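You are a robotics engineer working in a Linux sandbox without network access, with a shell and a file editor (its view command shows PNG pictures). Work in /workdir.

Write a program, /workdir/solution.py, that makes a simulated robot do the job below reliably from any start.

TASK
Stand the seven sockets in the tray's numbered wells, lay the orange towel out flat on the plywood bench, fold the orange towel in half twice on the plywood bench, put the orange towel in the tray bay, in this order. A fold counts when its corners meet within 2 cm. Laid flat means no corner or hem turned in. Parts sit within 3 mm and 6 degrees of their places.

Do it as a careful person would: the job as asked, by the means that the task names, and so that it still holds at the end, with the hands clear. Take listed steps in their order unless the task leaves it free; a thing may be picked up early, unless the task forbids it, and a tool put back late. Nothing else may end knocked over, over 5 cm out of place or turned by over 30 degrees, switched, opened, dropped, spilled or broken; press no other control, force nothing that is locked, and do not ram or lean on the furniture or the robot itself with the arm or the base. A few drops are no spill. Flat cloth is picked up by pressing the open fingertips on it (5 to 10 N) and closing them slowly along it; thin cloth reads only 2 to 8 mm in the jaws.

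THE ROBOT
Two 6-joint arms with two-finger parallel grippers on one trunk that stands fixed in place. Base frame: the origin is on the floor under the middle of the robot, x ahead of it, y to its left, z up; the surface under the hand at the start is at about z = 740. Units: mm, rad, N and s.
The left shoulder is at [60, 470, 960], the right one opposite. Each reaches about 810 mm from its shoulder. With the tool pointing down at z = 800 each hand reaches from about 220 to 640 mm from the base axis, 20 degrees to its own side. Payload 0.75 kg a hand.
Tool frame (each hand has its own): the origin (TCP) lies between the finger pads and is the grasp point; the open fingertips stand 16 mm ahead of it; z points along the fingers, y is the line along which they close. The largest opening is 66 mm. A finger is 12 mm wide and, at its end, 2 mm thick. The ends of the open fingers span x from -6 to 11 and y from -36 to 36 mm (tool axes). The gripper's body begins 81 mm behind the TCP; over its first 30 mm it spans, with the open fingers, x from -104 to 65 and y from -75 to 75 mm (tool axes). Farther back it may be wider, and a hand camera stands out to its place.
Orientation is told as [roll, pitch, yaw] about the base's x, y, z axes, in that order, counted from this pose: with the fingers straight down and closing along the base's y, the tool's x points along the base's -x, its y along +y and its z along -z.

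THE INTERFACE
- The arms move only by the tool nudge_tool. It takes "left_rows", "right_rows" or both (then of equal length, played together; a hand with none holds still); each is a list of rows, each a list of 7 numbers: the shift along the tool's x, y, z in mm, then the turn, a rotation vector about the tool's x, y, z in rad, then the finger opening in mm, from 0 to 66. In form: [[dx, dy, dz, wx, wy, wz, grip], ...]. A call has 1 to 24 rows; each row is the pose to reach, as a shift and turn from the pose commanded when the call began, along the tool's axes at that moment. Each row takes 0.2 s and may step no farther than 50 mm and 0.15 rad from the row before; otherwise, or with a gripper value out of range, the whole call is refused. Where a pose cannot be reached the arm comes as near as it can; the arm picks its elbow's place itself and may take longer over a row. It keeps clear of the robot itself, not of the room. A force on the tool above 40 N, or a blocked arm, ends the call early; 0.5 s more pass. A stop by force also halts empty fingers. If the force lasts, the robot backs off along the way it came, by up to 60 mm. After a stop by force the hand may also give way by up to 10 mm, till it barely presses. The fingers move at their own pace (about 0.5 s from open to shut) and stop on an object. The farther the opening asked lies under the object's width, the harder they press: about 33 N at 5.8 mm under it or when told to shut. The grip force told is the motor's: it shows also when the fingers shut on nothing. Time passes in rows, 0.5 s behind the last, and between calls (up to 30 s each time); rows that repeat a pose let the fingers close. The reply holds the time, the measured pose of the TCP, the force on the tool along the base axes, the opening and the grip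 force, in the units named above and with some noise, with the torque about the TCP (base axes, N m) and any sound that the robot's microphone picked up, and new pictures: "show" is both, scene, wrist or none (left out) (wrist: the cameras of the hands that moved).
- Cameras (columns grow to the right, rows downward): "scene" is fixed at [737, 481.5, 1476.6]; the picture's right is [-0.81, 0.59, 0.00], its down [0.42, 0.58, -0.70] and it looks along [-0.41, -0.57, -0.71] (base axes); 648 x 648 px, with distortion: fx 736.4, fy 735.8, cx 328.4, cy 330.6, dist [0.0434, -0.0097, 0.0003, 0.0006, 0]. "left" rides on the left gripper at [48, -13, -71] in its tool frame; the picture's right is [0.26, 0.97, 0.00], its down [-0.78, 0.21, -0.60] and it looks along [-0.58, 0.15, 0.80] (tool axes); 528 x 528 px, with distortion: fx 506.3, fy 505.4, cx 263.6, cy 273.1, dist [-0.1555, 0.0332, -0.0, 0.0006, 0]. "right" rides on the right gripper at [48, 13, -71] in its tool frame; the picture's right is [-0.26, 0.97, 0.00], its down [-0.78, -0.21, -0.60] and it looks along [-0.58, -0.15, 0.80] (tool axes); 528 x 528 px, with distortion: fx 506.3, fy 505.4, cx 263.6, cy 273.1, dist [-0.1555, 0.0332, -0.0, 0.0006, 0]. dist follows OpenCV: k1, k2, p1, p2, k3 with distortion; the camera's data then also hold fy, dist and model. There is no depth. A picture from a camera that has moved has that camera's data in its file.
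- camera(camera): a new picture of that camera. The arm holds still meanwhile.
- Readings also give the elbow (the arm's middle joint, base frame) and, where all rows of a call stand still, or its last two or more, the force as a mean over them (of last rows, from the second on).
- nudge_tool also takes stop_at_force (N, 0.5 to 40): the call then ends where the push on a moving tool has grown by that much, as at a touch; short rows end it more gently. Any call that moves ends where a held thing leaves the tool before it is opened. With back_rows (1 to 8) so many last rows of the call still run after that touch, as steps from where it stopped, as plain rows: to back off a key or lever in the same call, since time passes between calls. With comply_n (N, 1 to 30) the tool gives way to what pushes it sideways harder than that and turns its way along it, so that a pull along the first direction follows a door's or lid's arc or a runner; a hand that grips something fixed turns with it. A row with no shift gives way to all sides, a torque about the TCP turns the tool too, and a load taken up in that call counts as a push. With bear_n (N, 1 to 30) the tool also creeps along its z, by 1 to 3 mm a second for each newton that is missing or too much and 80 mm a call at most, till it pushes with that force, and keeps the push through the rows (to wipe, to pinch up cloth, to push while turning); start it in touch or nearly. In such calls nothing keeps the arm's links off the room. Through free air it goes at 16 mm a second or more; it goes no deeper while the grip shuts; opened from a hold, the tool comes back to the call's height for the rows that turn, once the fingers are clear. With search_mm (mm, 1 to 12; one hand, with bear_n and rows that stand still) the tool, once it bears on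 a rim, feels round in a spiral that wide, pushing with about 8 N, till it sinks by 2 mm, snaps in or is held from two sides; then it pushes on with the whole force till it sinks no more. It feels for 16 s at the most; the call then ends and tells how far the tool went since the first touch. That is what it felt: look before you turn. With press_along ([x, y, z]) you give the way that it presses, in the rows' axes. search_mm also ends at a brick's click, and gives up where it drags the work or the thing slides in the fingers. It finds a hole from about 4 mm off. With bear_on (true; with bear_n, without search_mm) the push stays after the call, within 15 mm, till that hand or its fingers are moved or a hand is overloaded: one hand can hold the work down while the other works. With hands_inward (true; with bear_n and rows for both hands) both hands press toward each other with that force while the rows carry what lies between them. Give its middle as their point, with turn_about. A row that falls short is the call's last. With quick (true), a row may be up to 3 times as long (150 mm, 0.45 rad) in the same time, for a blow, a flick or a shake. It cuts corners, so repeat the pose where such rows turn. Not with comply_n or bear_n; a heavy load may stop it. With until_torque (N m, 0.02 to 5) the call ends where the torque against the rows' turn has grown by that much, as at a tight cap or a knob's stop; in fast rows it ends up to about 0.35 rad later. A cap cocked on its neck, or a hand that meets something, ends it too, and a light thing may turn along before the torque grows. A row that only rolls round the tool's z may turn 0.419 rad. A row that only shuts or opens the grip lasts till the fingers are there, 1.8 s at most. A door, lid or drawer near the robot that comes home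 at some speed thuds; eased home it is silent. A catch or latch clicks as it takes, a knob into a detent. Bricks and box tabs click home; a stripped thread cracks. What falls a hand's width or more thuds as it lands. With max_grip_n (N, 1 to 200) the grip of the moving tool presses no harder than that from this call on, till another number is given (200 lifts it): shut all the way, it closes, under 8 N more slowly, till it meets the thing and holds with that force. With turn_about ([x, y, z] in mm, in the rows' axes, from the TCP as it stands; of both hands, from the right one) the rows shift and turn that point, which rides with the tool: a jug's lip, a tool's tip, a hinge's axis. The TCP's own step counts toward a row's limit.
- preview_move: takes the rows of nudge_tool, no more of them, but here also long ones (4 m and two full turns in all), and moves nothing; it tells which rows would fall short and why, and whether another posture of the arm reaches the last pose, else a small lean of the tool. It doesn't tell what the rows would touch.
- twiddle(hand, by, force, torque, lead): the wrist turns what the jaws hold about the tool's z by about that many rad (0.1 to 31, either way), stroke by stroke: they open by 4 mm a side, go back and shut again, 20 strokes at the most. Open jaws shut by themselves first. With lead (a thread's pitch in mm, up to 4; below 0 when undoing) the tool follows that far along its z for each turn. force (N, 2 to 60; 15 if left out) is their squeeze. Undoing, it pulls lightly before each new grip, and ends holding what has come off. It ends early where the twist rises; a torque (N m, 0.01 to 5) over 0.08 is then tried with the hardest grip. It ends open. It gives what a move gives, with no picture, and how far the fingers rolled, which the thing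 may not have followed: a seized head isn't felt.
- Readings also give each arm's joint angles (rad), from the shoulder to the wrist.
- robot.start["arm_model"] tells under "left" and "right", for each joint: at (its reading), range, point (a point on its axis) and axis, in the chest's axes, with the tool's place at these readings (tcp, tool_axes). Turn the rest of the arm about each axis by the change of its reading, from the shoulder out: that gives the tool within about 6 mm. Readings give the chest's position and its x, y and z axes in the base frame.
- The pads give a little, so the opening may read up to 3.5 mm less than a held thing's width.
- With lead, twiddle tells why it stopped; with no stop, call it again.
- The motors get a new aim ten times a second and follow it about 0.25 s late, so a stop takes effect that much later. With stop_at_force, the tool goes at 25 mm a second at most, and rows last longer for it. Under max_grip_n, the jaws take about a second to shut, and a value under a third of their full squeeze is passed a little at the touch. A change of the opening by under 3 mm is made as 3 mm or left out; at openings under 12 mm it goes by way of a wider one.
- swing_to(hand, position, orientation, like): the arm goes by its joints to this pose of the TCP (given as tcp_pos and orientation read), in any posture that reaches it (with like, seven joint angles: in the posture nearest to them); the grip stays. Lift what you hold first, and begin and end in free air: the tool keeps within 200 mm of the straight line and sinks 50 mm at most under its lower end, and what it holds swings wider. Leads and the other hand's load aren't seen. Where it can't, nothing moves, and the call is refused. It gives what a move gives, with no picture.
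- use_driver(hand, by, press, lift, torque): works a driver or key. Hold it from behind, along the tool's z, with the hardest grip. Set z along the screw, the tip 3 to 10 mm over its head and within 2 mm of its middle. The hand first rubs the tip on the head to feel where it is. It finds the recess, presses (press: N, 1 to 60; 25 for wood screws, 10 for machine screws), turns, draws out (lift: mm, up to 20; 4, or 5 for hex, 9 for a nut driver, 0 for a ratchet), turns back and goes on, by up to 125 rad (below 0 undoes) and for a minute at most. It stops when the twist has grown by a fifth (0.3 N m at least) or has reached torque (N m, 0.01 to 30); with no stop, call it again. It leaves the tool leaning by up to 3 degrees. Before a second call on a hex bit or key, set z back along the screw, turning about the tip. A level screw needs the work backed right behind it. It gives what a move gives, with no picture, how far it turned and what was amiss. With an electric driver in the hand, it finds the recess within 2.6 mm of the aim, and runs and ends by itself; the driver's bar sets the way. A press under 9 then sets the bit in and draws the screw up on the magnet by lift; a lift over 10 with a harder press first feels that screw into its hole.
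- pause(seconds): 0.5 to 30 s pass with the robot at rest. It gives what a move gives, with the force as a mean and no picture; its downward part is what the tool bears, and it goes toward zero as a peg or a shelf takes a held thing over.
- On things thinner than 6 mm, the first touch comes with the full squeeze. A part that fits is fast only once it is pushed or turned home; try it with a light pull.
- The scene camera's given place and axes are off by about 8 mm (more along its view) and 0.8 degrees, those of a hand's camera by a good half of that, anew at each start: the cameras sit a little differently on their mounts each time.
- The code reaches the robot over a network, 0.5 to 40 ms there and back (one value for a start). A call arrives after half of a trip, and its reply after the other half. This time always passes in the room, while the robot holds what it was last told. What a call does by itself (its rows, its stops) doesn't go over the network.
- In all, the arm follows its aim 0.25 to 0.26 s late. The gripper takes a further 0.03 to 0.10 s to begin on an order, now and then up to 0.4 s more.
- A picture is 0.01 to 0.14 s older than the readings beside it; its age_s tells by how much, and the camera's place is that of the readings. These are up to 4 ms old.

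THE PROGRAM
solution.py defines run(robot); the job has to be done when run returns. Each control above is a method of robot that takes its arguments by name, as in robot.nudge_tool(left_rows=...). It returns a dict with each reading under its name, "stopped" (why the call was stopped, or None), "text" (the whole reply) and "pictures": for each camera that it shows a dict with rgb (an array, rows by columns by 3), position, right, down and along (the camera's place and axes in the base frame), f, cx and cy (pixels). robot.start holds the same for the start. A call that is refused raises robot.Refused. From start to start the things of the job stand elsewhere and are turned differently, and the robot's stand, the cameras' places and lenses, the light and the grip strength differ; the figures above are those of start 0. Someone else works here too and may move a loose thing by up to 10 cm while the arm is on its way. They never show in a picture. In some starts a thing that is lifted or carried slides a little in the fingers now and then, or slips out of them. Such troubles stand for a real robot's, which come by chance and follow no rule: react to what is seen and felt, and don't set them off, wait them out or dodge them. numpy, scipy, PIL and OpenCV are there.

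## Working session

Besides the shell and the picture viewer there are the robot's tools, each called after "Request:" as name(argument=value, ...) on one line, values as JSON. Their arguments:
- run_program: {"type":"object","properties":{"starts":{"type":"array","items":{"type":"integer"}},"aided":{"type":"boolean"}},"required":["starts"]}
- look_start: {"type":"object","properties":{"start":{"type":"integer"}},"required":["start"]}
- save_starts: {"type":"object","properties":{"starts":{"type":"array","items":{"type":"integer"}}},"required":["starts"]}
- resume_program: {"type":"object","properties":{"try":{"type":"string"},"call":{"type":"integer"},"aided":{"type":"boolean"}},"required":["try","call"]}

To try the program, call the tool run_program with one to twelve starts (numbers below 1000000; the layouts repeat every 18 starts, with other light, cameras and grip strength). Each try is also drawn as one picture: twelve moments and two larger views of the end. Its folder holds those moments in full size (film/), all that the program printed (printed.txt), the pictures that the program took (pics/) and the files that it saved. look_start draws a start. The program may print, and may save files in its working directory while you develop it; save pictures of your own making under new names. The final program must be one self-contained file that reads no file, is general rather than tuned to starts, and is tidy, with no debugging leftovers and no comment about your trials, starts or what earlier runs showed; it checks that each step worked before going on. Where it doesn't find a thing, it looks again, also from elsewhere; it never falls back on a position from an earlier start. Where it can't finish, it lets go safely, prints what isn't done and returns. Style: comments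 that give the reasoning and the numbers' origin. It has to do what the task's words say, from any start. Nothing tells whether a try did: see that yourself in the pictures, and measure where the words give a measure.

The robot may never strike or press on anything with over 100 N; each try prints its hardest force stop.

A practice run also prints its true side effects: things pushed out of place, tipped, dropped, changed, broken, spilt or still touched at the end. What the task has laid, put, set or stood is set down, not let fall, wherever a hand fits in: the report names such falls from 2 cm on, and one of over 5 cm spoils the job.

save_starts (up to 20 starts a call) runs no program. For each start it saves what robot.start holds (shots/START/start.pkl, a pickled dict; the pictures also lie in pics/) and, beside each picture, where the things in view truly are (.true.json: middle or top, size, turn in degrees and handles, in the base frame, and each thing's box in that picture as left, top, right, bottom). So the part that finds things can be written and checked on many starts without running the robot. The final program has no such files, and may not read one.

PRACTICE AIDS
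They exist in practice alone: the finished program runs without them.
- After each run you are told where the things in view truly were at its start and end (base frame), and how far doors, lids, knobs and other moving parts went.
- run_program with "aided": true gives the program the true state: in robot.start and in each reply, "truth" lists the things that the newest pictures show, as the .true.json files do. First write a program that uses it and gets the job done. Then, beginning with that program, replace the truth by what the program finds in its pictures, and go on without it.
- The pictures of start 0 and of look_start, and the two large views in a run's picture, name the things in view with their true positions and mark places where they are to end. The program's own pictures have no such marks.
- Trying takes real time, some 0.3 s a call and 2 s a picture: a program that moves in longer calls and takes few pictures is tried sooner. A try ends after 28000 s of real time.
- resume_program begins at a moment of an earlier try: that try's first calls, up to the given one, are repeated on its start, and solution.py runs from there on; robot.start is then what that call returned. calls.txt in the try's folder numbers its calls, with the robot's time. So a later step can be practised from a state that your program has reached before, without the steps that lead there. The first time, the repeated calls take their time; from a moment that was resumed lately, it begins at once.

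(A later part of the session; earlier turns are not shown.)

```bash
cd /workdir; ls; ls src dev runs; wc -l src/*; cat src/a_geometry.py
```

```text
__pycache__
dev
pics
runs
shots
solution.py
src
start0
dev:
base0.py
c1.py
c2.py
c3.py
c4.py
c5.py
c6.py
c7.py
e1.py
e2.py
e3.py
e4.py
e5.py
e6.py
f1.py
f2.py
f3.py
harness.py
j1.py
lib.py
mk.sh
p1.py
plot.py
s1.py
s2.py
s3.py
s4.py
t1.py
v1.py
v2.py
vis.py

runs:
002_start0
003_start6
004_start0
004_start13
004_start7
005_start5
006_start5
007_start5
007_start8
008_start5
009_start11
009_start16
009_start5
009_start7

src:
a_geometry.py
b_arm.py
c_tray.py
d_cell.py
e_sockets.py
  266 src/a_geometry.py
  249 src/b_arm.py
  188 src/c_tray.py
  110 src/d_cell.py
  401 src/e_sockets.py
 1214 total
import cv2
import numpy as np
from scipy import ndimage
from scipy.spatial.transform import Rotation

# ======================================================================================
# Geometry and pictures
# ======================================================================================

BENCH = 740.0                       # height of the bench top; calibration takes up any offset
TIP = 16.0                          # the fingertips stand this far ahead of the TCP
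OPEN = 66.0                         # largest opening of the fingers
UP = np.array([0.0, 0.0, 1.0])
FINGERS_DOWN = np.diag([-1.0, 1.0, -1.0])   # tool axes (columns) at roll = pitch = yaw = 0


class Stuck(Exception):
    """A step cannot be finished; the text says why."""


def norm(v):
    return float(np.linalg.norm(v))


def unit(v):
    return np.asarray(v, float) / max(norm(v), 1e-9)


def turn(vector):
    """Rotation matrix of a rotation vector."""
    return cv2.Rodrigues(np.array(vector, float))[0]


def turn_vector(matrix):
    return Rotation.from_matrix(matrix).as_rotvec()


def heading(angle):
    """Level unit vector at this angle from the base's x."""
    return np.array([np.cos(angle), np.sin(angle), 0.0])


def bearing(v):
    return float(np.arctan2(v[1], v[0]))


def wrap(angle, period=2 * np.pi):
    return (angle + period / 2) % period - period / 2


def at(xy, z):
    return np.array([xy[0], xy[1], z], float)


def tool_axes(yaw, lean=0.0, towards=None):
    """Fingers down and turned by yaw, then leant so that they point towards a bearing.

    Leaning towards the yaw itself (the default) keeps the closing line level.
    """
    towards = yaw if towards is None else towards
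    return turn(lean * heading(towards - np.pi / 2)) @ turn(yaw * UP) @ FINGERS_DOWN


def lean_and_yaw(axes):
    """The inverse of tool_axes: the lean as a rotation vector, and the yaw."""
    swing = np.cross(-UP, axes[:, 2])
    lean = unit(swing) * np.arctan2(norm(swing), -axes[2, 2])
    return lean, bearing((turn(-lean) @ axes @ FINGERS_DOWN)[:, 0])


def peaks(scores, apart, least=-np.inf):
    """Indices of a map's local maxima, the highest first."""
    found = np.argwhere((scores == ndimage.maximum_filter(scores, 2 * apart + 1)) & (scores > least))
    return sorted(map(tuple, found), key=lambda index: -scores[index])


class View:
    """A picture with its camera's place (pos), axes (rows: right, down, along) and lens."""

    def __init__(self, data):
        self.rgb = np.asarray(data["rgb"])
        self.pos = np.array(data["position"], float)
        self.axes = Rotation.from_matrix([data["right"], data["down"], data["along"]]).as_matrix()
        self.focal = np.array([data["f"], data.get("fy", data["f"])], float)
        self.centre = np.array([data["cx"], data["cy"]], float)
        self.dist = np.array(data.get("dist", np.zeros(5)), float)
        self.free = np.ones(self.rgb.shape[:2], bool)   # False where the fingers hide the room
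        self.edge_maps = {}

    def placed(self, pos, axes):
        other = object.__new__(View)
        other.__dict__.update(self.__dict__, pos=pos, axes=axes)
        return other

    def moved(self, step, pivot):
        """The camera turned by step[:3] about pivot and shifted by step[3:]."""
        spin = turn(step[:3])
        return self.placed(pivot + spin @ (self.pos - pivot) + step[3:], self.axes @ spin.T)

    def project(self, points):
        """Pixels of points; those behind the camera or far off its axis land far outside."""
        local = (np.asarray(points, float) - self.pos) @ self.axes.T
        depth = np.maximum(local[..., 2], 1e-3)
        x, y = local[..., 0] / depth, local[..., 1] / depth
        outside = x * x + y * y > 1.0
        x, y = np.where(outside, 0, x), np.where(outside, 0, y)
        k1, k2, p1, p2, k3 = self.dist
        r = x * x + y * y
        bulge = 1 + r * (k1 + r * (k2 + r * k3))
        bent = np.stack([x * bulge + 2 * p1 * x * y + p2 * (r + 2 * x * x),
                         y * bulge + 2 * p2 * x * y + p1 * (r + 2 * y * y)], -1)
        return np.where(outside[..., None], -1e4, bent * self.focal + self.centre)

    def rays(self, pixels):
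        bent = (np.reshape(pixels, (-1, 1, 2)) - self.centre) / self.focal
        flat = cv2.undistortPoints(bent.astype(float), np.eye(3), self.dist)[:, 0]
        return (np.c_[flat, np.ones(len(flat))] @ self.axes).reshape(np.shape(pixels)[:-1] + (3,))

    def hit(self, pixels, z):
        """Where the pixels' rays meet the level plane at height z."""
        rays = self.rays(pixels)
        return self.pos + rays * (z - self.pos[2]) / rays[..., 2:]

    def sees(self, pixels, margin=2):
        rows, columns = self.free.shape
        u, v = np.moveaxis(np.rint(pixels).astype(int), -1, 0)
        inside = (u >= margin) & (u < columns - margin) & (v >= margin) & (v < rows - margin)
        return inside & self.free[np.clip(v, 0, rows - 1), np.clip(u, 0, columns - 1)]

    def hide(self, points, margin=5):
        """Mark what lies behind a convex body, given by points on it, as not seen."""
        pixels = self.project(points).reshape(-1, 2)
        pixels = pixels[pixels[:, 0] > -1e3].astype(np.int32)
        if len(pixels) > 2:
            body, hull = np.zeros(self.free.shape, np.uint8), cv2.convexHull(pixels)
            cv2.polylines(cv2.fillConvexPoly(body, hull, 1), [hull], True, 1, 2 * margin)
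            self.free = self.free & (body == 0)

    def resample(self, points, image=None):
        """The picture (or a map of its size) at a grid of points, and which of them it shows."""
        pixels = self.project(points).astype(np.float32)
        image = self.rgb if image is None else image
        values = cv2.remap(image, pixels[..., 0], pixels[..., 1], cv2.INTER_LINEAR,
                           borderMode=cv2.BORDER_REPLICATE)
        return values, self.sees(pixels)

    def rectified(self, grid, z):
        """The picture as a map of the level plane at height z; it has no camera."""
        flat = self.placed(None, None)
        (flat.rgb, flat.free), flat.edge_maps = self.resample(grid.points(z)), {}
        return flat

    def grey(self):
        grey = cv2.GaussianBlur(self.rgb.astype(np.float32) @ np.float32([0.45, 0.35, 0.2]), (0, 0), 0.7)
        return grey / max(float(np.median(grey[self.free])), 20.0)

    def redness(self, blur=1.0):
        """Hue between yellow (0) and red (1): about 0.4 for plywood, 0.65 for tray and towel."""
        r, g, b = cv2.split(cv2.GaussianBlur(self.rgb.astype(np.float32), (0, 0), blur))
        return np.clip((r - g) / np.maximum(r - b, 0.15 * r + 4), 0, 1)

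    def edges(self, blur):
        """Each pixel's edge as a complex number: strength (0 to 1) and its normal's angle doubled."""
        if blur not in self.edge_maps:
            r, g, b = cv2.split(cv2.GaussianBlur(np.log(self.rgb + np.float32(20)), (0, 0), blur))
            slopes = [cv2.Sobel(c, -1, 1, 0) + 1j * cv2.Sobel(c, -1, 0, 1) for c in ((r + g + b) / 3, r - b)]
            doubled = (slopes[0] ** 2 + 2 * slopes[1] ** 2) * (blur / 8) ** 2
            strength = np.sqrt(np.abs(doubled)) + 1e-6
            self.edge_maps[blur] = doubled / (strength * (strength + 0.03))
        return self.edge_maps[blur]

    def agreement(self, points, ahead, blur):
        """How well rows of model edges (from points to ahead) lie on the picture's: -1 to 1."""
        pixels, edges = self.project(points), self.edges(blur)
        normal = (self.project(ahead) - pixels) @ [1j, -1]
        u, v = np.moveaxis(pixels.astype(np.float32), -1, 0)
        found = cv2.remap(np.dstack([edges.real, edges.imag]).astype(np.float32), u, v, cv2.INTER_LINEAR) @ [1, 1j]
        return ((found * normal.conj() ** 2).real / (np.abs(normal) ** 2 + 1e-9) * self.sees(pixels)).mean(-1)


class Grid:
    """A rectangle of the bench, sampled so that map[i, j] lies at low + step * (i, j)."""

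    def __init__(self, low, high, step):
        self.low, self.step = np.array(low[:2], float), step
        self.shape = tuple(int(n) for n in np.ceil((np.array(high[:2]) - self.low) / step) + 1)

    def points(self, z):
        xy = self.place(np.stack(np.indices(self.shape), -1))
        return np.dstack([xy, np.full(self.shape, float(z))])

    def place(self, index):
        return self.low + self.step * np.asarray(index, float)

    def index(self, points):
        return (np.asarray(points)[..., :2] - self.low) / self.step

    def read(self, values, points, outside=0.0):
        index = np.moveaxis(np.atleast_2d(self.index(points)), -1, 0)
        found = ndimage.map_coordinates(np.asarray(values, np.float32), index, order=1, cval=outside)
        return found.reshape(np.shape(points)[:-1])


class Outline:
    """Sample points of a model's edges, each with the edge's direction and a way across it."""

    def __init__(self):
        self.points, self.along, self.across = np.zeros((3, 0, 3))

    def add(self, points, along, across):
        self.points = np.vstack([self.points, points])
        self.along = np.vstack([self.along, np.broadcast_to(along, np.shape(points))])
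        self.across = np.vstack([self.across, np.broadcast_to(across, np.shape(points))])

    def line(self, a, b, across, count, trim=0.08):
        part = np.linspace(trim, 1 - trim, count)[:, None]
        self.add((1 - part) * a + part * b, unit(np.subtract(b, a)), across)

    def circle(self, centre, radius, count, axes=np.eye(3)):
        angle = np.arange(count) * 2 * np.pi / count
        out = np.c_[np.cos(angle), np.sin(angle), 0 * angle] @ axes.T
        self.add(centre + radius * out, np.cross(axes[:, 2], out), out)

    def seek(self, view, image, reach, rising=True):
        """Look across each point, up to reach pixels either way, for the image's edge.

        With rising, only edges count at which the image grows in the direction across.
        Returns the edges' pixels, their normals and their strength (0 where there is none).
        """
        pixels = view.project(self.points)
        tangent = view.project(self.points + 0.3 * self.along) - pixels
        normal = tangent[:, ::-1] * [1, -1] / (np.linalg.norm(tangent, axis=1)[:, None] + 1e-9)
        side = ((view.project(self.points + 0.3 * self.across) - pixels) * normal).sum(1)
        normal *= np.sign(side)[:, None]
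        offsets = np.arange(-reach - 1.5, reach + 1.6, 0.5)
        probes = pixels[:, None] + offsets[:, None] * normal[:, None]
        slide = normal[:, None, ::-1] * [1, -1]     # averaging along the edge quietens the grain
        profile = sum(ndimage.map_coordinates(image, np.moveaxis(probes + k * slide, -1, 0)[::-1], order=1)
                      for k in (-1, 0, 1)) / 3
        slope = profile[:, 4:] - profile[:, :-4]
        slope = slope if rising else np.abs(slope)
        rows, peak = np.arange(len(slope)), slope[:, 1:-1].argmax(1) + 1
        before, top, after = slope[rows, peak - 1], slope[rows, peak], slope[rows, peak + 1]
        fine = np.clip(0.5 * (before - after) / (before - 2 * top + after - 1e-9), -1, 1)
        offset = offsets[peak + 2] + 0.5 * fine
        found = view.sees(probes[:, 0]) & view.sees(probes[:, -1]) & (top >= before) & (top >= after)
        return pixels + offset[:, None] * normal, normal, np.where(found, np.maximum(top, 0), 0)


def robust_fit(misses, start, spread, width):
    """Improve parameters so that misses(parameters), in pixels, vanish.

    Misses well beyond width count as outliers; spread is how far from zero each parameter is
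    expected. Returns the parameters, the misses left and the data's information matrix.
    """
    first = misses(start)
    slopes = np.array([(misses(start + 1e-2 * step) - first) / 1e-2 for step in np.diag(spread)]).T
    left = first
    for stage in (2.0, 1.5, 1.2, 1.0, 1.0):
        weight = 1 / (1 + (left / (width * stage)) ** 2) ** 2
        information = slopes.T @ (slopes * weight[:, None])
        step = -np.linalg.solve(information + np.eye(len(start)), slopes.T @ (first * weight) + start / spread)
        left = first + slopes @ step
    return start + step * spread, left, information / np.outer(spread, spread)
```

```bash
cd /workdir; cat src/b_arm.py
```

```text
# ======================================================================================
# The arms
# ======================================================================================

# Tool axes (columns) in the frame of the last link, whose x runs along the fingers.
LINK_TO_TOOL = np.array([[0.0, 0, 1], [0, 1, 0], [-1, 0, 0]])
X_AXIS, Y_AXIS = np.eye(3)[:2]
ROW_MM, ROW_RAD, ROWS = 46.0, 0.135, 24     # a little under nudge_tool's limits

# What lies between the readings and the truth, with the spread to be expected of each.
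# Shoulder and elbow are nearly true; the degrees that the tool is off come from the wrist.
JOINTS, TOOL_SHIFT, BASE_SHIFT, CAMERA_TURN = slice(0, 6), slice(6, 9), slice(9, 12), slice(12, 15)
ERROR_SPREAD = np.r_[[0.01] * 3, [0.04] * 3, [5.0] * 3, 3.0, 3.0, 6.0, [0.007] * 3]


def finger_points(opening):
    """Points on the two fingers, which taper to their tips (tool axes; measured in pictures)."""
    return np.array([[(x * (5.4 + 0.19 * s), side * (opening / 2 + y * (2.5 + 0.45 * s)), TIP - s)
                      for s in range(0, 71, 5) for x in (-1, 0, 1) for y in (0, 0.5, 1)] for side in (-1, 1)])


class Arm:
    """One arm's kinematics, calibration and last command.

    Poses are (position, axes) of the TCP. A read pose is one as the motors tell it; all
    other poses are true ones, in the frame that the calibration shares between the cameras.
    """

    def __init__(self, name, start):
        self.name = name
        self.side = 1 if name == "left" else -1
        model = start["arm_model"][name]
        shoulder, elbow, wrist = (np.array(model["point"][j]) for j in (1, 3, 5))
        self.shoulder = np.array(start["chest position"]) + shoulder @ np.array(start["chest axes"])
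        self.upper, self.fore, self.hand = norm(elbow - shoulder), norm(wrist - elbow), norm(model["tcp"] - wrist)
        self.errors = np.zeros(len(ERROR_SPREAD))
        self.note(start)
        self.command = self.read
        self.grip = OPEN
        # The camera's given mount, and its place as the fingertips in its pictures tell it.
        view = View(start["pictures"][name])
        self.mount_pos = self.read[1].T @ (view.pos - self.read[0])
        self.mount_axes = view.axes @ self.read[1]
        self.camera_pos = self.mount_pos.copy()

    def note(self, reply):
        def field(key):
            return reply[f"{self.name}_{key}"]
        axes = Rotation.from_euler("xyz", field("orientation")).as_matrix() @ FINGERS_DOWN
        self.read = (np.array(field("tcp_pos"), float), axes)
        self.gap = float(field("finger_gap"))
        self.force = np.array(field("ft_force"), float)

    def angles(self, pos, axes):
        """Swing, rise of upper arm and forearm, and the wrist's roll, bend and spin."""
        wrist = pos - self.hand * axes[:, 2] - self.shoulder
        span = min(norm(wrist), self.upper + self.fore - 0.01)
        rise = np.arctan2(wrist[2], norm(wrist[:2]))

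        def corner(near, far):
            return np.arccos(np.clip((near ** 2 + span ** 2 - far ** 2) / (2 * near * span), -1, 1))
        swing, fore = bearing(wrist), rise - corner(self.fore, self.upper)
        m = (turn(swing * UP) @ turn(-fore * Y_AXIS)).T @ axes @ LINK_TO_TOOL.T
        return np.array([swing, rise + corner(self.upper, self.fore), fore, np.arctan2(m[1, 0], -m[2, 0]),
                         np.arccos(np.clip(m[0, 0], -1, 1)), np.arctan2(m[0, 1], m[0, 2])])

    def forward(self, angles):
        swing, upper, fore, roll, bend, spin = angles
        out = self.upper * np.cos(upper) + self.fore * np.cos(fore)
        wrist = out * heading(swing) + (self.upper * np.sin(upper) + self.fore * np.sin(fore)) * UP
        axes = (turn(swing * UP) @ turn(-fore * Y_AXIS) @ turn(roll * X_AXIS) @ turn(bend * Y_AXIS)
                @ turn(spin * X_AXIS) @ LINK_TO_TOOL)
        return self.shoulder + wrist + self.hand * axes[:, 2], axes

    def true_pose(self, read, errors=None):
        errors = self.errors if errors is None else errors
        pos, axes = self.forward(self.angles(*read) + errors[JOINTS])
        return pos + axes @ errors[TOOL_SHIFT] + errors[BASE_SHIFT], axes

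    def read_pose(self, pos, axes):
        pos = pos - axes @ self.errors[TOOL_SHIFT] - self.errors[BASE_SHIFT]
        return self.forward(self.angles(pos, axes) - self.errors[JOINTS])

    @property
    def pose(self):
        """Where the tool is."""
        return self.true_pose(self.read)

    @property
    def goal(self):
        """Where the tool is told to be; the soft joints stop some millimetres off it."""
        return self.true_pose(self.command)

    @property
    def tip(self):
        pos, axes = self.pose
        return pos + TIP * axes[:, 2]

    def calibrated(self, view, errors=None):
        """A picture of this hand's camera, with the camera at its true place."""
        errors = self.errors if errors is None else errors
        axes = view.axes.T @ self.mount_axes
        pos, axes = self.true_pose((view.pos - axes @ self.mount_pos, axes), errors)
        return view.placed(pos + axes @ self.camera_pos, self.mount_axes @ turn(errors[CAMERA_TURN]) @ axes.T)

    def hide_fingers(self, view, opening):
        on_hand = view.placed(self.camera_pos, self.mount_axes)
        for finger in finger_points(opening):
            on_hand.hide(finger, 6)
        view.free = on_hand.free
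        return view

    def outward(self, point):
        """Bearing of a point as seen from the shoulder."""
        return bearing(at(point, 0) - self.shoulder)

    def reaches(self, pos, axes, slack=20.0):
        """True if the pose leaves the elbow some slack and the wrist clear of its limits.

        The wrist bends by 2.2 rad and spins by 3.05 rad at most; nearly straight, its two
        rolls fall together and would swing wildly.
        """
        span = norm(pos - axes @ (self.errors[TOOL_SHIFT] + self.hand * UP) - self.errors[BASE_SHIFT] - self.shoulder)
        if not 200 < span < self.upper + self.fore - slack:
            return False
        roll, bend, spin = self.angles(pos, axes)[3:]
        return abs(roll) < 1.3 and 0.25 < bend < 2.05 and abs(spin) < 2.85

    def holding_pose(self, tip, yaw, towards=None, least=0.0, most=1.4, slack=20.0):
        """The most upright pose that brings the fingertips to a point, or None."""
        for lean in np.arange(least, most + 1e-6, 0.02):
            axes = tool_axes(yaw, lean, towards)
            if self.reaches(tip - TIP * axes[:, 2], axes, slack):
                return tip - TIP * axes[:, 2], axes
        return None

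    def glide(self, start, end, step=ROW_MM, count=None):
        """Poses along a straight line; the spin keeps within the wrist's range on the way."""
        (lean_a, yaw_a), (lean_b, yaw_b) = lean_and_yaw(start[1]), lean_and_yaw(end[1])
        out_a, out_b = self.outward(start[0]), self.outward(end[0])
        yaw_a, yaw_b = out_a + wrap(yaw_a - out_a), out_b + wrap(yaw_b - out_b)
        sweep = np.hypot(norm(lean_b - lean_a), 1.15 * (yaw_b - yaw_a))
        count = count or max(1, int(np.ceil(max(norm(end[0] - start[0]) / step, sweep / (0.9 * ROW_RAD)))))
        return [(start[0] + k * (end[0] - start[0]),
                 turn(lean_a + k * (lean_b - lean_a)) @ turn((yaw_a + k * (yaw_b - yaw_a)) * UP) @ FINGERS_DOWN)
                for k in np.arange(1, count + 1) / count]


class Hands:
    """Moves the two arms to true poses and takes calibrated pictures."""

    def __init__(self, robot):
        self.robot = robot
        self.left, self.right = Arm("left", robot.start), Arm("right", robot.start)
        self.arms = (self.left, self.right)
        self.scene_place = None     # the scene camera's true place and axes, once known

    def other(self, arm):
        return self.right if arm is self.left else self.left

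    def note(self, reply):
        for arm in self.arms:
            arm.note(reply)
        return reply

    def play(self, paths, grips=None, **options):
        """Run the arms through lists of poses, together. Returns why it stopped, or None.

        grips gives an arm's new opening, as one number or as one for each pose.
        """
        count = max(len(path) for path in paths.values())
        plans = {}
        for arm, path in paths.items():
            grip = np.broadcast_to((grips or {}).get(arm, arm.grip), len(path))
            plan = [(arm.read_pose(*pose), float(np.clip(g, 0, OPEN))) for pose, g in zip(path, grip)]
            plans[arm] = plan + plan[-1:] * (count - len(plan))
        plans = self.within_limits(plans)
        for first in range(0, len(next(iter(plans.values()))), ROWS):
            rows = {}
            for arm, plan in plans.items():
                pos, axes = arm.command
                rows[arm.name + "_rows"] = [
                    [*map(float, axes.T @ (p - pos)), *map(float, turn_vector(axes.T @ a)), grip]
                    for (p, a), grip in plan[first:first + ROWS]]
                arm.command, arm.grip = plan[first:first + ROWS][-1]
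            reply = self.note(self.robot.nudge_tool(**rows, **options))
            dbg_move(self, plans, reply, options)  #DBG
            if reply["stopped"] or "bear_n" in options:
                for arm in plans:       # the robot has shifted the command to where the tool is
                    arm.command = arm.read
            if reply["stopped"]:
                return reply["stopped"]
        return None

    @staticmethod
    def within_limits(plans):
        """Cut rows that are too long into equal parts, alike for both arms."""
        last = {arm: arm.command for arm in plans}
        out = {arm: [] for arm in plans}
        for rows in zip(*plans.values()):
            steps = {arm: (pose[0] - last[arm][0], turn_vector(pose[1] @ last[arm][1].T))
                     for arm, (pose, _) in zip(plans, rows)}
            parts = 1 + int(max(max(norm(shift) / 49.5, norm(spin) / 0.148) for shift, spin in steps.values()))
            for arm, (pose, grip) in zip(plans, rows):
                shift, spin = steps[arm]
                out[arm] += [((last[arm][0] + k * shift, turn(k * spin) @ last[arm][1]), grip)
                             for k in np.arange(1, parts + 1) / parts]
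                last[arm] = pose
        return out

    def move(self, arm, *poses, grip=None, step=ROW_MM, **options):
        """Move one arm in straight lines through the poses, and let it come to rest."""
        path = [arm.goal]
        for pose in poses:
            path += arm.glide(path[-1], pose, step)
        return self.play({arm: path[1:] + path[-1:]}, None if grip is None else {arm: grip}, **options)

    def creep(self, arm, pose, way, stops, **options):
        """Come to a pose along a direction, halting at these distances before it.

        Friction leaves the joints behind their command by much the same amount as long as they
        keep their direction, so each step adds the lag that the last one left.
        """
        for distance in stops:
            (pos, axes), (goal_pos, goal_axes) = arm.pose, arm.goal
            self.move(arm, (pose[0] - distance * way + goal_pos - pos, goal_axes @ axes.T @ pose[1]), step=20, **options)
        return arm.pose[0] - pose[0]

    def shift(self, arm, offset, **options):
        pos, axes = arm.goal
        return self.move(arm, (pos + offset, axes), **options)

    def set_grip(self, arm, grip, rows=1, **options):
        return self.play({arm: [arm.goal] * rows}, {arm: grip}, **options)

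    def wait(self, seconds):
        self.note(self.robot.pause(seconds=seconds))

    def picture(self, camera):
        return View(self.robot.camera(camera=camera)["pictures"][camera])

    def look(self, arm):
        return arm.hide_fingers(arm.calibrated(self.picture(arm.name)), arm.gap)

    def look_scene(self):
        view = self.picture("scene")
        return view.placed(*self.scene_place) if self.scene_place else view
```

```bash
cd /workdir; cat src/c_tray.py src/d_cell.py
```

```text
# ======================================================================================
# The tray, and calibration on it
# ======================================================================================

# The tray, measured in pictures. Its frame lies on the bench under its middle, with x from
# the row of wells to the bay and y towards the smallest well.
SIZES = (11, 13, 15, 17, 19, 22, 24)
TRAY_HALF = np.array([135.0, 145.0])
TRAY_WALL_TOP, TRAY_ROW_TOP, TRAY_FLOOR, TRAY_WALL = 40.0, 22.2, 8.0, 8.0
TRAY_ROW_END, WELL_X, LABEL_X = -77.0, -99.0, -126.0
WELL_Y = dict(zip(SIZES, (120.7, 89.55, 55.5, 18.5, -21.5, -64.65, -111.25)))
WELL_RADIUS = dict(zip(SIZES, (8.8, 10.1, 11.6, 13.1, 14.6, 16.3, 18.0)))


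class Tray:
    """Where the tray stands."""

    def __init__(self, x, y, yaw):
        self.pos, self.yaw, self.axes = np.array([x, y, BENCH]), yaw, turn(yaw * UP)

    def place(self, *local):
        return self.pos + self.axes @ np.array(local, float)

    def local(self, points):
        return (np.asarray(points) - self.pos) @ self.axes

    def well(self, size):
        return self.place(WELL_X, WELL_Y[size], TRAY_ROW_TOP)

    def distance(self, points):
        """How far points lie outside the tray, seen from above (below 0: inside)."""
        over = np.abs((np.asarray(points)[..., :2] - self.pos[:2]) @ self.axes[:2, :2]) - TRAY_HALF
        return np.linalg.norm(np.maximum(over, 0), axis=-1) + np.minimum(over.max(-1), 0)

    def corners(self):
        return np.array([self.place(x * TRAY_HALF[0], y * TRAY_HALF[1], z * (TRAY_WALL_TOP if x > 0 else TRAY_ROW_TOP))
                         for x in (-1, 1) for y in (-1, 1) for z in (0, 1)]
                        + [self.place(TRAY_ROW_END, y * TRAY_HALF[1], TRAY_WALL_TOP) for y in (-1, 1)])

    def rims(self, sizes, count=24):
        outline = Outline()
        for size in sizes:
            outline.circle(self.well(size), WELL_RADIUS[size], count)
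        return outline

    def silhouette(self, eye):
        """The tray's edges against the bench: a side's foot if the side shows, else its top."""
        (x, y), eye, outline = TRAY_HALF, self.local(eye), Outline()
        sides = [((-x, -y), (-x, y), (1, 0), TRAY_ROW_TOP, 30), ((x, -y), (x, y), (-1, 0), TRAY_WALL_TOP, 30)]
        for s in (-1, 1):
            sides += [((-x, s * y), (TRAY_ROW_END - 10, s * y), (0, -s), TRAY_ROW_TOP, 6),
                      ((TRAY_ROW_END, s * y), (x, s * y), (0, -s), TRAY_WALL_TOP, 22)]
        for a, b, inward, top, count in sides:
            z = 0.0 if (eye[:2] - a) @ inward < 0 else top
            outline.line(self.place(*a, z), self.place(*b, z), self.axes @ at(inward, 0), count, 0.04)
        return outline


def match_row(view, near, reach, yaws, scales=(1.0,), filled=()):
    """Search a rectified picture for the dark wells and the white numbers beside them.

    Returns the three best matches, each as its score, the tray and the scale it appears at:
    the row also resembles itself when shifted by one well.
    """
    grid = Grid(near[:2] - reach - 162, near[:2] + reach + 162, 1.5)
    grey, seen = view.resample(grid.points(BENCH + TRAY_ROW_TOP), np.log(view.grey() + 0.15))
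    seen = seen.astype(np.float32)
    grey = seen * (grey - cv2.GaussianBlur(grey * seen, (0, 0), 9) / (cv2.GaussianBlur(seen, (0, 0), 9) + 1e-3))
    grey = np.clip(grey, -0.6, 0.6)
    half = int(160 / grid.step)
    trials, scores = [(yaw, scale) for yaw in yaws for scale in scales], []
    for yaw, scale in trials:
        pattern = np.zeros((2 * half + 1, 2 * half + 1), np.float32)
        for size in SIZES:
            radius = WELL_RADIUS[size]
            spots = [] if size in filled else [(WELL_X, radius + 5, 0.7), (WELL_X, radius, -1.0)]
            for x, spot, value in spots + [(LABEL_X, 10, -0.5), (LABEL_X, 6, 1.5)]:
                i, j, _ = 16 * (half + turn(yaw * UP) @ [x - WELL_X, WELL_Y[size], 0] * scale / grid.step)
                cv2.circle(pattern, (int(j), int(i)), int(16 * spot * scale / grid.step), value, -1, cv2.LINE_8, 4)
        scores.append(cv2.matchTemplate(grey, pattern, cv2.TM_CCORR) / np.abs(pattern).sum())
    best, which, matches = np.max(scores, 0), np.argmax(scores, 0), []
    for index in peaks(best, int(18 / grid.step))[:3]:
        yaw, scale = trials[which[index]]
        middle = grid.place(np.add(index, half)) - WELL_X * heading(yaw)[:2]
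        matches.append((float(best[index]), Tray(*middle, yaw), scale))
    return matches


def fit_to_tray(view, tray, reaches, spread, wells=SIZES):
    """Move the camera until the tray's edges fall on those in its picture.

    spread is how far the camera may be off, as a turn about the row's middle and a shift.
    Returns the view, the information on these six and the number of edge points that agree.
    """
    grey, redness, pivot = view.grey(), view.redness(), tray.well(17)
    rims, step = tray.rims(wells), np.zeros(6)
    for reach in reaches:
        current = view.moved(step, pivot)
        sides = tray.silhouette(current.pos)
        found = [rims.seek(current, grey, reach), sides.seek(current, redness, reach)]
        good = np.r_[found[0][2] > 0.08, found[1][2] > 0.04]
        points = np.vstack([rims.points, sides.points])[good]
        pixels, normals = (np.vstack([f[k] for f in found])[good] for k in (0, 1))
        # Edges of hue are softer than the wells' rims and lean towards their darker side.
        trust = np.r_[np.ones(len(rims.points)), np.full(len(sides.points), 0.6)][good]

        def misses(s):
            return ((view.moved(s, pivot).project(points) - pixels) * normals).sum(1) * trust
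        step, left, information = robust_fit(misses, step, np.asarray(spread, float), max(reach / 2.5, 1.0))
    return view.moved(step, pivot), information, int((np.abs(left) < 1.0).sum())


def snap_to_tray(view, tray):
    """fit_to_tray for a camera whose place is known only within some degrees."""
    yaws, here = tray.yaw + np.radians(np.arange(-10, 10.1, 1.25)), tray.place(WELL_X, 0, TRAY_ROW_TOP)
    fits = []
    for _, seen, scale in match_row(view, here, 65, yaws, (0.96, 1.0, 1.04)):
        back = turn((tray.yaw - seen.yaw) * UP)
        guess = view.placed(here + back @ (view.pos - seen.place(WELL_X, 0, TRAY_ROW_TOP)) / scale, view.axes @ back.T)
        fits.append(fit_to_tray(guess, tray, (14, 10, 7, 5, 3, 2), [0.06] * 3 + [8.0] * 3))
    return max(fits, key=lambda fit: fit[2])


def fit_fingertips(arm, views, opening):
    """Find the camera's place on the hand from the fingers; False if they do not show.

    The black fingers are what stays put while warm-coloured wood passes behind them.
    """
    warmth = cv2.GaussianBlur(np.mean([v.rgb for v in views], 0).astype(np.float32) @ np.float32([1, 0, -0.8]), (0, 0), 1.0)
    dark, light = np.percentile(warmth, [5, 55])
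    image = np.clip((warmth - dark) / (0.7 * (light - dark)), 0, 1)
    outline = Outline()
    for s in (-1, 1):
        near, far = np.array([5.2, s * opening / 2, TIP]), np.array([-5.2, s * opening / 2, TIP])
        outline.line(near, far, UP, 12, 0.15)
        outline.line(far, far + [-5.5, 0, -30], -X_AXIS, 12, 0.15)
        outline.line(near, near + [0, s * 10.8, -10], UP, 10, 0.15)
    view = views[0].placed(arm.mount_pos, arm.mount_axes)
    shifts = 2.0 * (np.indices((23, 23, 23)).reshape(3, -1).T - 11)
    (outer, seen), (inner, _) = (view.resample(outline.points + k * outline.across - shifts[:, None], image) for k in (2, -2))
    shift = shifts[np.argmax(((outer - inner) * seen).mean(1) - 2e-4 * (shifts ** 2).sum(1))]
    for reach in (14, 10, 7, 5, 3):
        pixels, normals, strength = outline.seek(view.placed(arm.mount_pos + shift, view.axes), image, reach)
        good = strength > 0.15

        def misses(s):
            return ((view.project(outline.points - s) - pixels) * normals).sum(1)[good]
        shift, left, _ = robust_fit(misses, shift, np.full(3, 8.0), max(reach / 1.5, 3.0))
    arm.camera_pos = arm.mount_pos + shift
    dbg("fingers", arm.name, shift, (np.abs(left) < 3).sum(), np.median(np.abs(left)))  #DBG
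    return (np.abs(left) < 3).sum() >= 42      # more than one finger's worth of the 68 points


def solve_calibration(arms, tray, sightings):
    """Fit both arms' errors and the tray's place to the cameras' places as the tray tells them.

    A sighting is (arm, view as read, view fitted to the tray, information of that fit).
    Returns the tray, and by how many standard deviations each sighting disagrees.
    """
    count, pivot = len(ERROR_SPREAD), tray.well(17)
    # No constant errors explain a picture better than this: 0.05 degrees and 0.25 mm.
    floor = np.diag(np.repeat([1e-3, 0.25], 3) ** 2)
    prior = np.r_[np.ones(2 * count), 1e-3, 1e-3, 0.1]

    def miss(x, arm, read, fitted):
        model = arm.calibrated(read, x[:-3] * ERROR_SPREAD)
        model = model.moved(np.r_[0, 0, -x[-1] / 100, 0, 0, 0], tray.pos + at(x[-3:-1], 0))
        spin = fitted.axes.T @ model.axes
        return np.r_[turn_vector(spin), fitted.pos - pivot - spin @ (model.pos - at(x[-3:-1], 0) - pivot)]
    x = np.r_[np.concatenate([arm.errors / ERROR_SPREAD for arm in arms]), 0, 0, 0]
    for widths in ((1000, 100, 30, 10), (10, 6, 4, 4)):
        misses, slopes = np.zeros((len(sightings), 6)), np.zeros((len(sightings), 6, len(x)))
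        for k, (arm, read, fitted, information) in enumerate(sightings):
            own = np.r_[count * arms.index(arm) + np.arange(count), -3, -2, -1]
            weight = np.linalg.cholesky(np.linalg.inv(np.linalg.inv(information / 4 + 1e-6 * np.eye(6)) + floor)).T
            misses[k] = weight @ miss(x[own], arm, read, fitted)
            for index, step in zip(own, 0.01 * np.eye(len(own))):
                slopes[k, :, index] = (weight @ miss(x[own] + step, arm, read, fitted) - misses[k]) / 0.01
        left = misses
        for width in widths:        # a bad fit must not sway the rest
            weighted = slopes / (1 + (left ** 2).sum(1) / width ** 2)[:, None, None]
            step = -np.linalg.solve(np.einsum("kij,kil", weighted, slopes) + np.diag(prior),
                                    np.einsum("kij,ki", weighted, misses) + prior * x)
            left = misses + slopes @ step
        x = x + step
    for k, arm in enumerate(arms):
        arm.errors = x[count * k:count * (k + 1)] * ERROR_SPREAD
    return Tray(*(tray.pos[:2] + x[-3:-1]), tray.yaw + x[-1] / 100), np.linalg.norm(left, axis=1)
class Cell(Hands):
    """The calibrated robot at its bench."""

    def __init__(self, robot):
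        super().__init__(robot)
        self.tray = None

    def park(self, *arms):
        """Swing hands up and out to their own side, clear of the work and the cameras."""
        paths = {}
        for arm in arms:
            pos, axes = arm.goal
            rest = (at(arm.shoulder + [270, -70 * arm.side, 0], BENCH + 290), tool_axes(-0.3 * arm.side, 0.25))
            if norm(pos - rest[0]) > 30:
                high = (at(pos, max(pos[2], BENCH + 150)), axes)
                paths[arm] = (arm.glide(arm.goal, high) if pos[2] < BENCH + 145 else []) + arm.glide(high, rest)
        if paths:
            self.play(paths, {arm: OPEN for arm in paths})

    def viewpoint(self, arm, target, distance, axes):
        """The pose with these axes from which the camera sees the target clear of the fingers."""
        sight = unit(axes @ arm.mount_axes.T @ [0, -0.12, 1])
        pos = target - distance * sight - axes @ arm.camera_pos
        # 110 mm over the bench clears all that stands on it, a heap of cloth included.
        clear = pos[2] > BENCH + 110 + TIP and pos[0] > 210
        return (pos, axes) if clear and arm.reaches(pos, axes) else None

    def overhead(self, arm, target, distance, yaws=None):
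        """The reachable pose that looks most steeply down on the target, or None."""
        out, best = arm.outward(target), (np.inf, None)
        now = wrap(lean_and_yaw(arm.goal[1])[1] - out)
        spins = np.arange(-2.7, 2.71, 0.3) if yaws is None else wrap(np.asarray(yaws) - out)
        for spin in spins:
            leans = [(0, 0)] + [(a, b) for a in (0.2, 0.4, 0.55, 0.7) for b in np.arange(12) * np.pi / 6]
            for lean, towards in leans:
                axes = tool_axes(out + spin, lean, out + towards)
                steep = -unit(axes @ arm.mount_axes.T @ [0, -0.12, 1])[2]
                cost = np.arccos(min(steep, 1.0)) + 0.06 * abs(spin - now)
                if cost < best[0]:
                    pose = self.viewpoint(arm, target, distance, axes)
                    best = (cost, pose) if pose else best
        return best[1]

    def travel(self, arm, pose, **options):
        """Go to a pose by a way that passes over all that stands on the bench."""
        (pos, axes), high = arm.goal, BENCH + 115
        corners = [(at(pos, high), axes)] * bool(pos[2] < high) + [(at(pose[0], high), pose[1])] * bool(pose[0][2] < high)
        return self.move(arm, *corners, pose, pose, **options)

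    def look_down(self, target, distance):
        """Bring the nearer hand's camera over a point. Returns that arm, or None."""
        for arm in sorted(self.arms, key=lambda arm: norm(arm.shoulder - target)):
            pose = self.overhead(arm, target, distance)
            if pose:
                self.park(self.other(arm))
                self.travel(arm, pose, grip=OPEN)
                return arm
        return None

    def find_tray(self):
        """Find the tray in the scene picture, and correct that camera's place by it."""
        view = self.picture("scene")
        score, tray, _ = match_row(view, np.array([420.0, 100, 0]), 350, np.radians(np.arange(-30, 31, 2.0)))[0]
        dbg("tray", score, tray.pos, tray.yaw)  #DBG
        if score < 0.15:
            raise Stuck("the tray is not to be seen")
        return tray, view

    def tour(self, arm, tray, opening):
        """Pictures of the tray from postures in which each wrist joint shows its offset."""
        views = []
        for spin, lean, towards in ((0, 0, 0), (0.7, 0.45, -2.0), (1.4, 0.3, 0), (2.4, 0.55, 0), (0.3, 0.3, 0.5),
                                    (-0.7, 0.45, 2.0), (-1.4, 0.35, -0.5), (-2.3, 0.55, 0.2), (0, 0.3, np.pi)):
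            poses = (self.viewpoint(arm, target, distance, tool_axes(out + spin * arm.side, lean, out + towards * arm.side))
                     for along in (0, 50, 100) for distance in (270, 330, 400)
                     for target in [tray.place(-70, along * arm.side, 20)] for out in [arm.outward(target)])
            pose = next((pose for pose in poses if pose), None)
            if pose:
                self.travel(arm, pose, grip=opening)
                views.append(self.picture(arm.name))
        self.park(arm)
        return views

    def calibrate(self):
        """Look at the tray from several postures of each arm and solve for the arms' errors."""
        self.park(*self.arms)
        tray, scene = self.find_tray()
        pictures = []
        for arm in self.arms:
            for opening in (OPEN, 40.0):    # wide open, a finger may lie outside the picture
                views = self.tour(arm, tray, opening)
                if fit_fingertips(arm, views, opening):
                    break
            else:
                raise Stuck(f"the {arm.name} camera does not show its fingers")
            pictures += [(arm, arm.hide_fingers(view, opening)) for view in views]
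        fits = [snap_to_tray(arm.calibrated(view), tray) for arm, view in pictures]
        for _ in range(3):
            sightings = [(arm, view, *fit[:2]) for (arm, view), fit in zip(pictures, fits) if fit[2] > 80]
            tray, misses = solve_calibration(self.arms, tray, sightings)
            fits = [fit_to_tray(arm.calibrated(view), tray, (6, 4, 3, 2), [0.01] * 3 + [3.0] * 3) for arm, view in pictures]
        self.tray = tray
        dbg("calibrated", self.tray.pos, self.tray.yaw, misses, [s[0].name[0] for s in sightings])  #DBG
        for arm in self.arms: dbg(arm.name, np.degrees(arm.errors[:6]), arm.errors[6:12], np.degrees(arm.errors[12:]))  #DBG
        _, seen, _ = match_row(scene, self.tray.well(17), 60, self.tray.yaw + np.radians(np.arange(-3, 3.1, 0.5)))[0]
        scene = scene.moved(np.r_[0, 0, self.tray.yaw - seen.yaw, self.tray.well(17) - seen.well(17)], seen.well(17))
        scene, _, agree = fit_to_tray(scene, self.tray, (5, 3, 2), [0.01] * 3 + [8.0] * 3)
        self.scene_place = (scene.pos, scene.axes)
```

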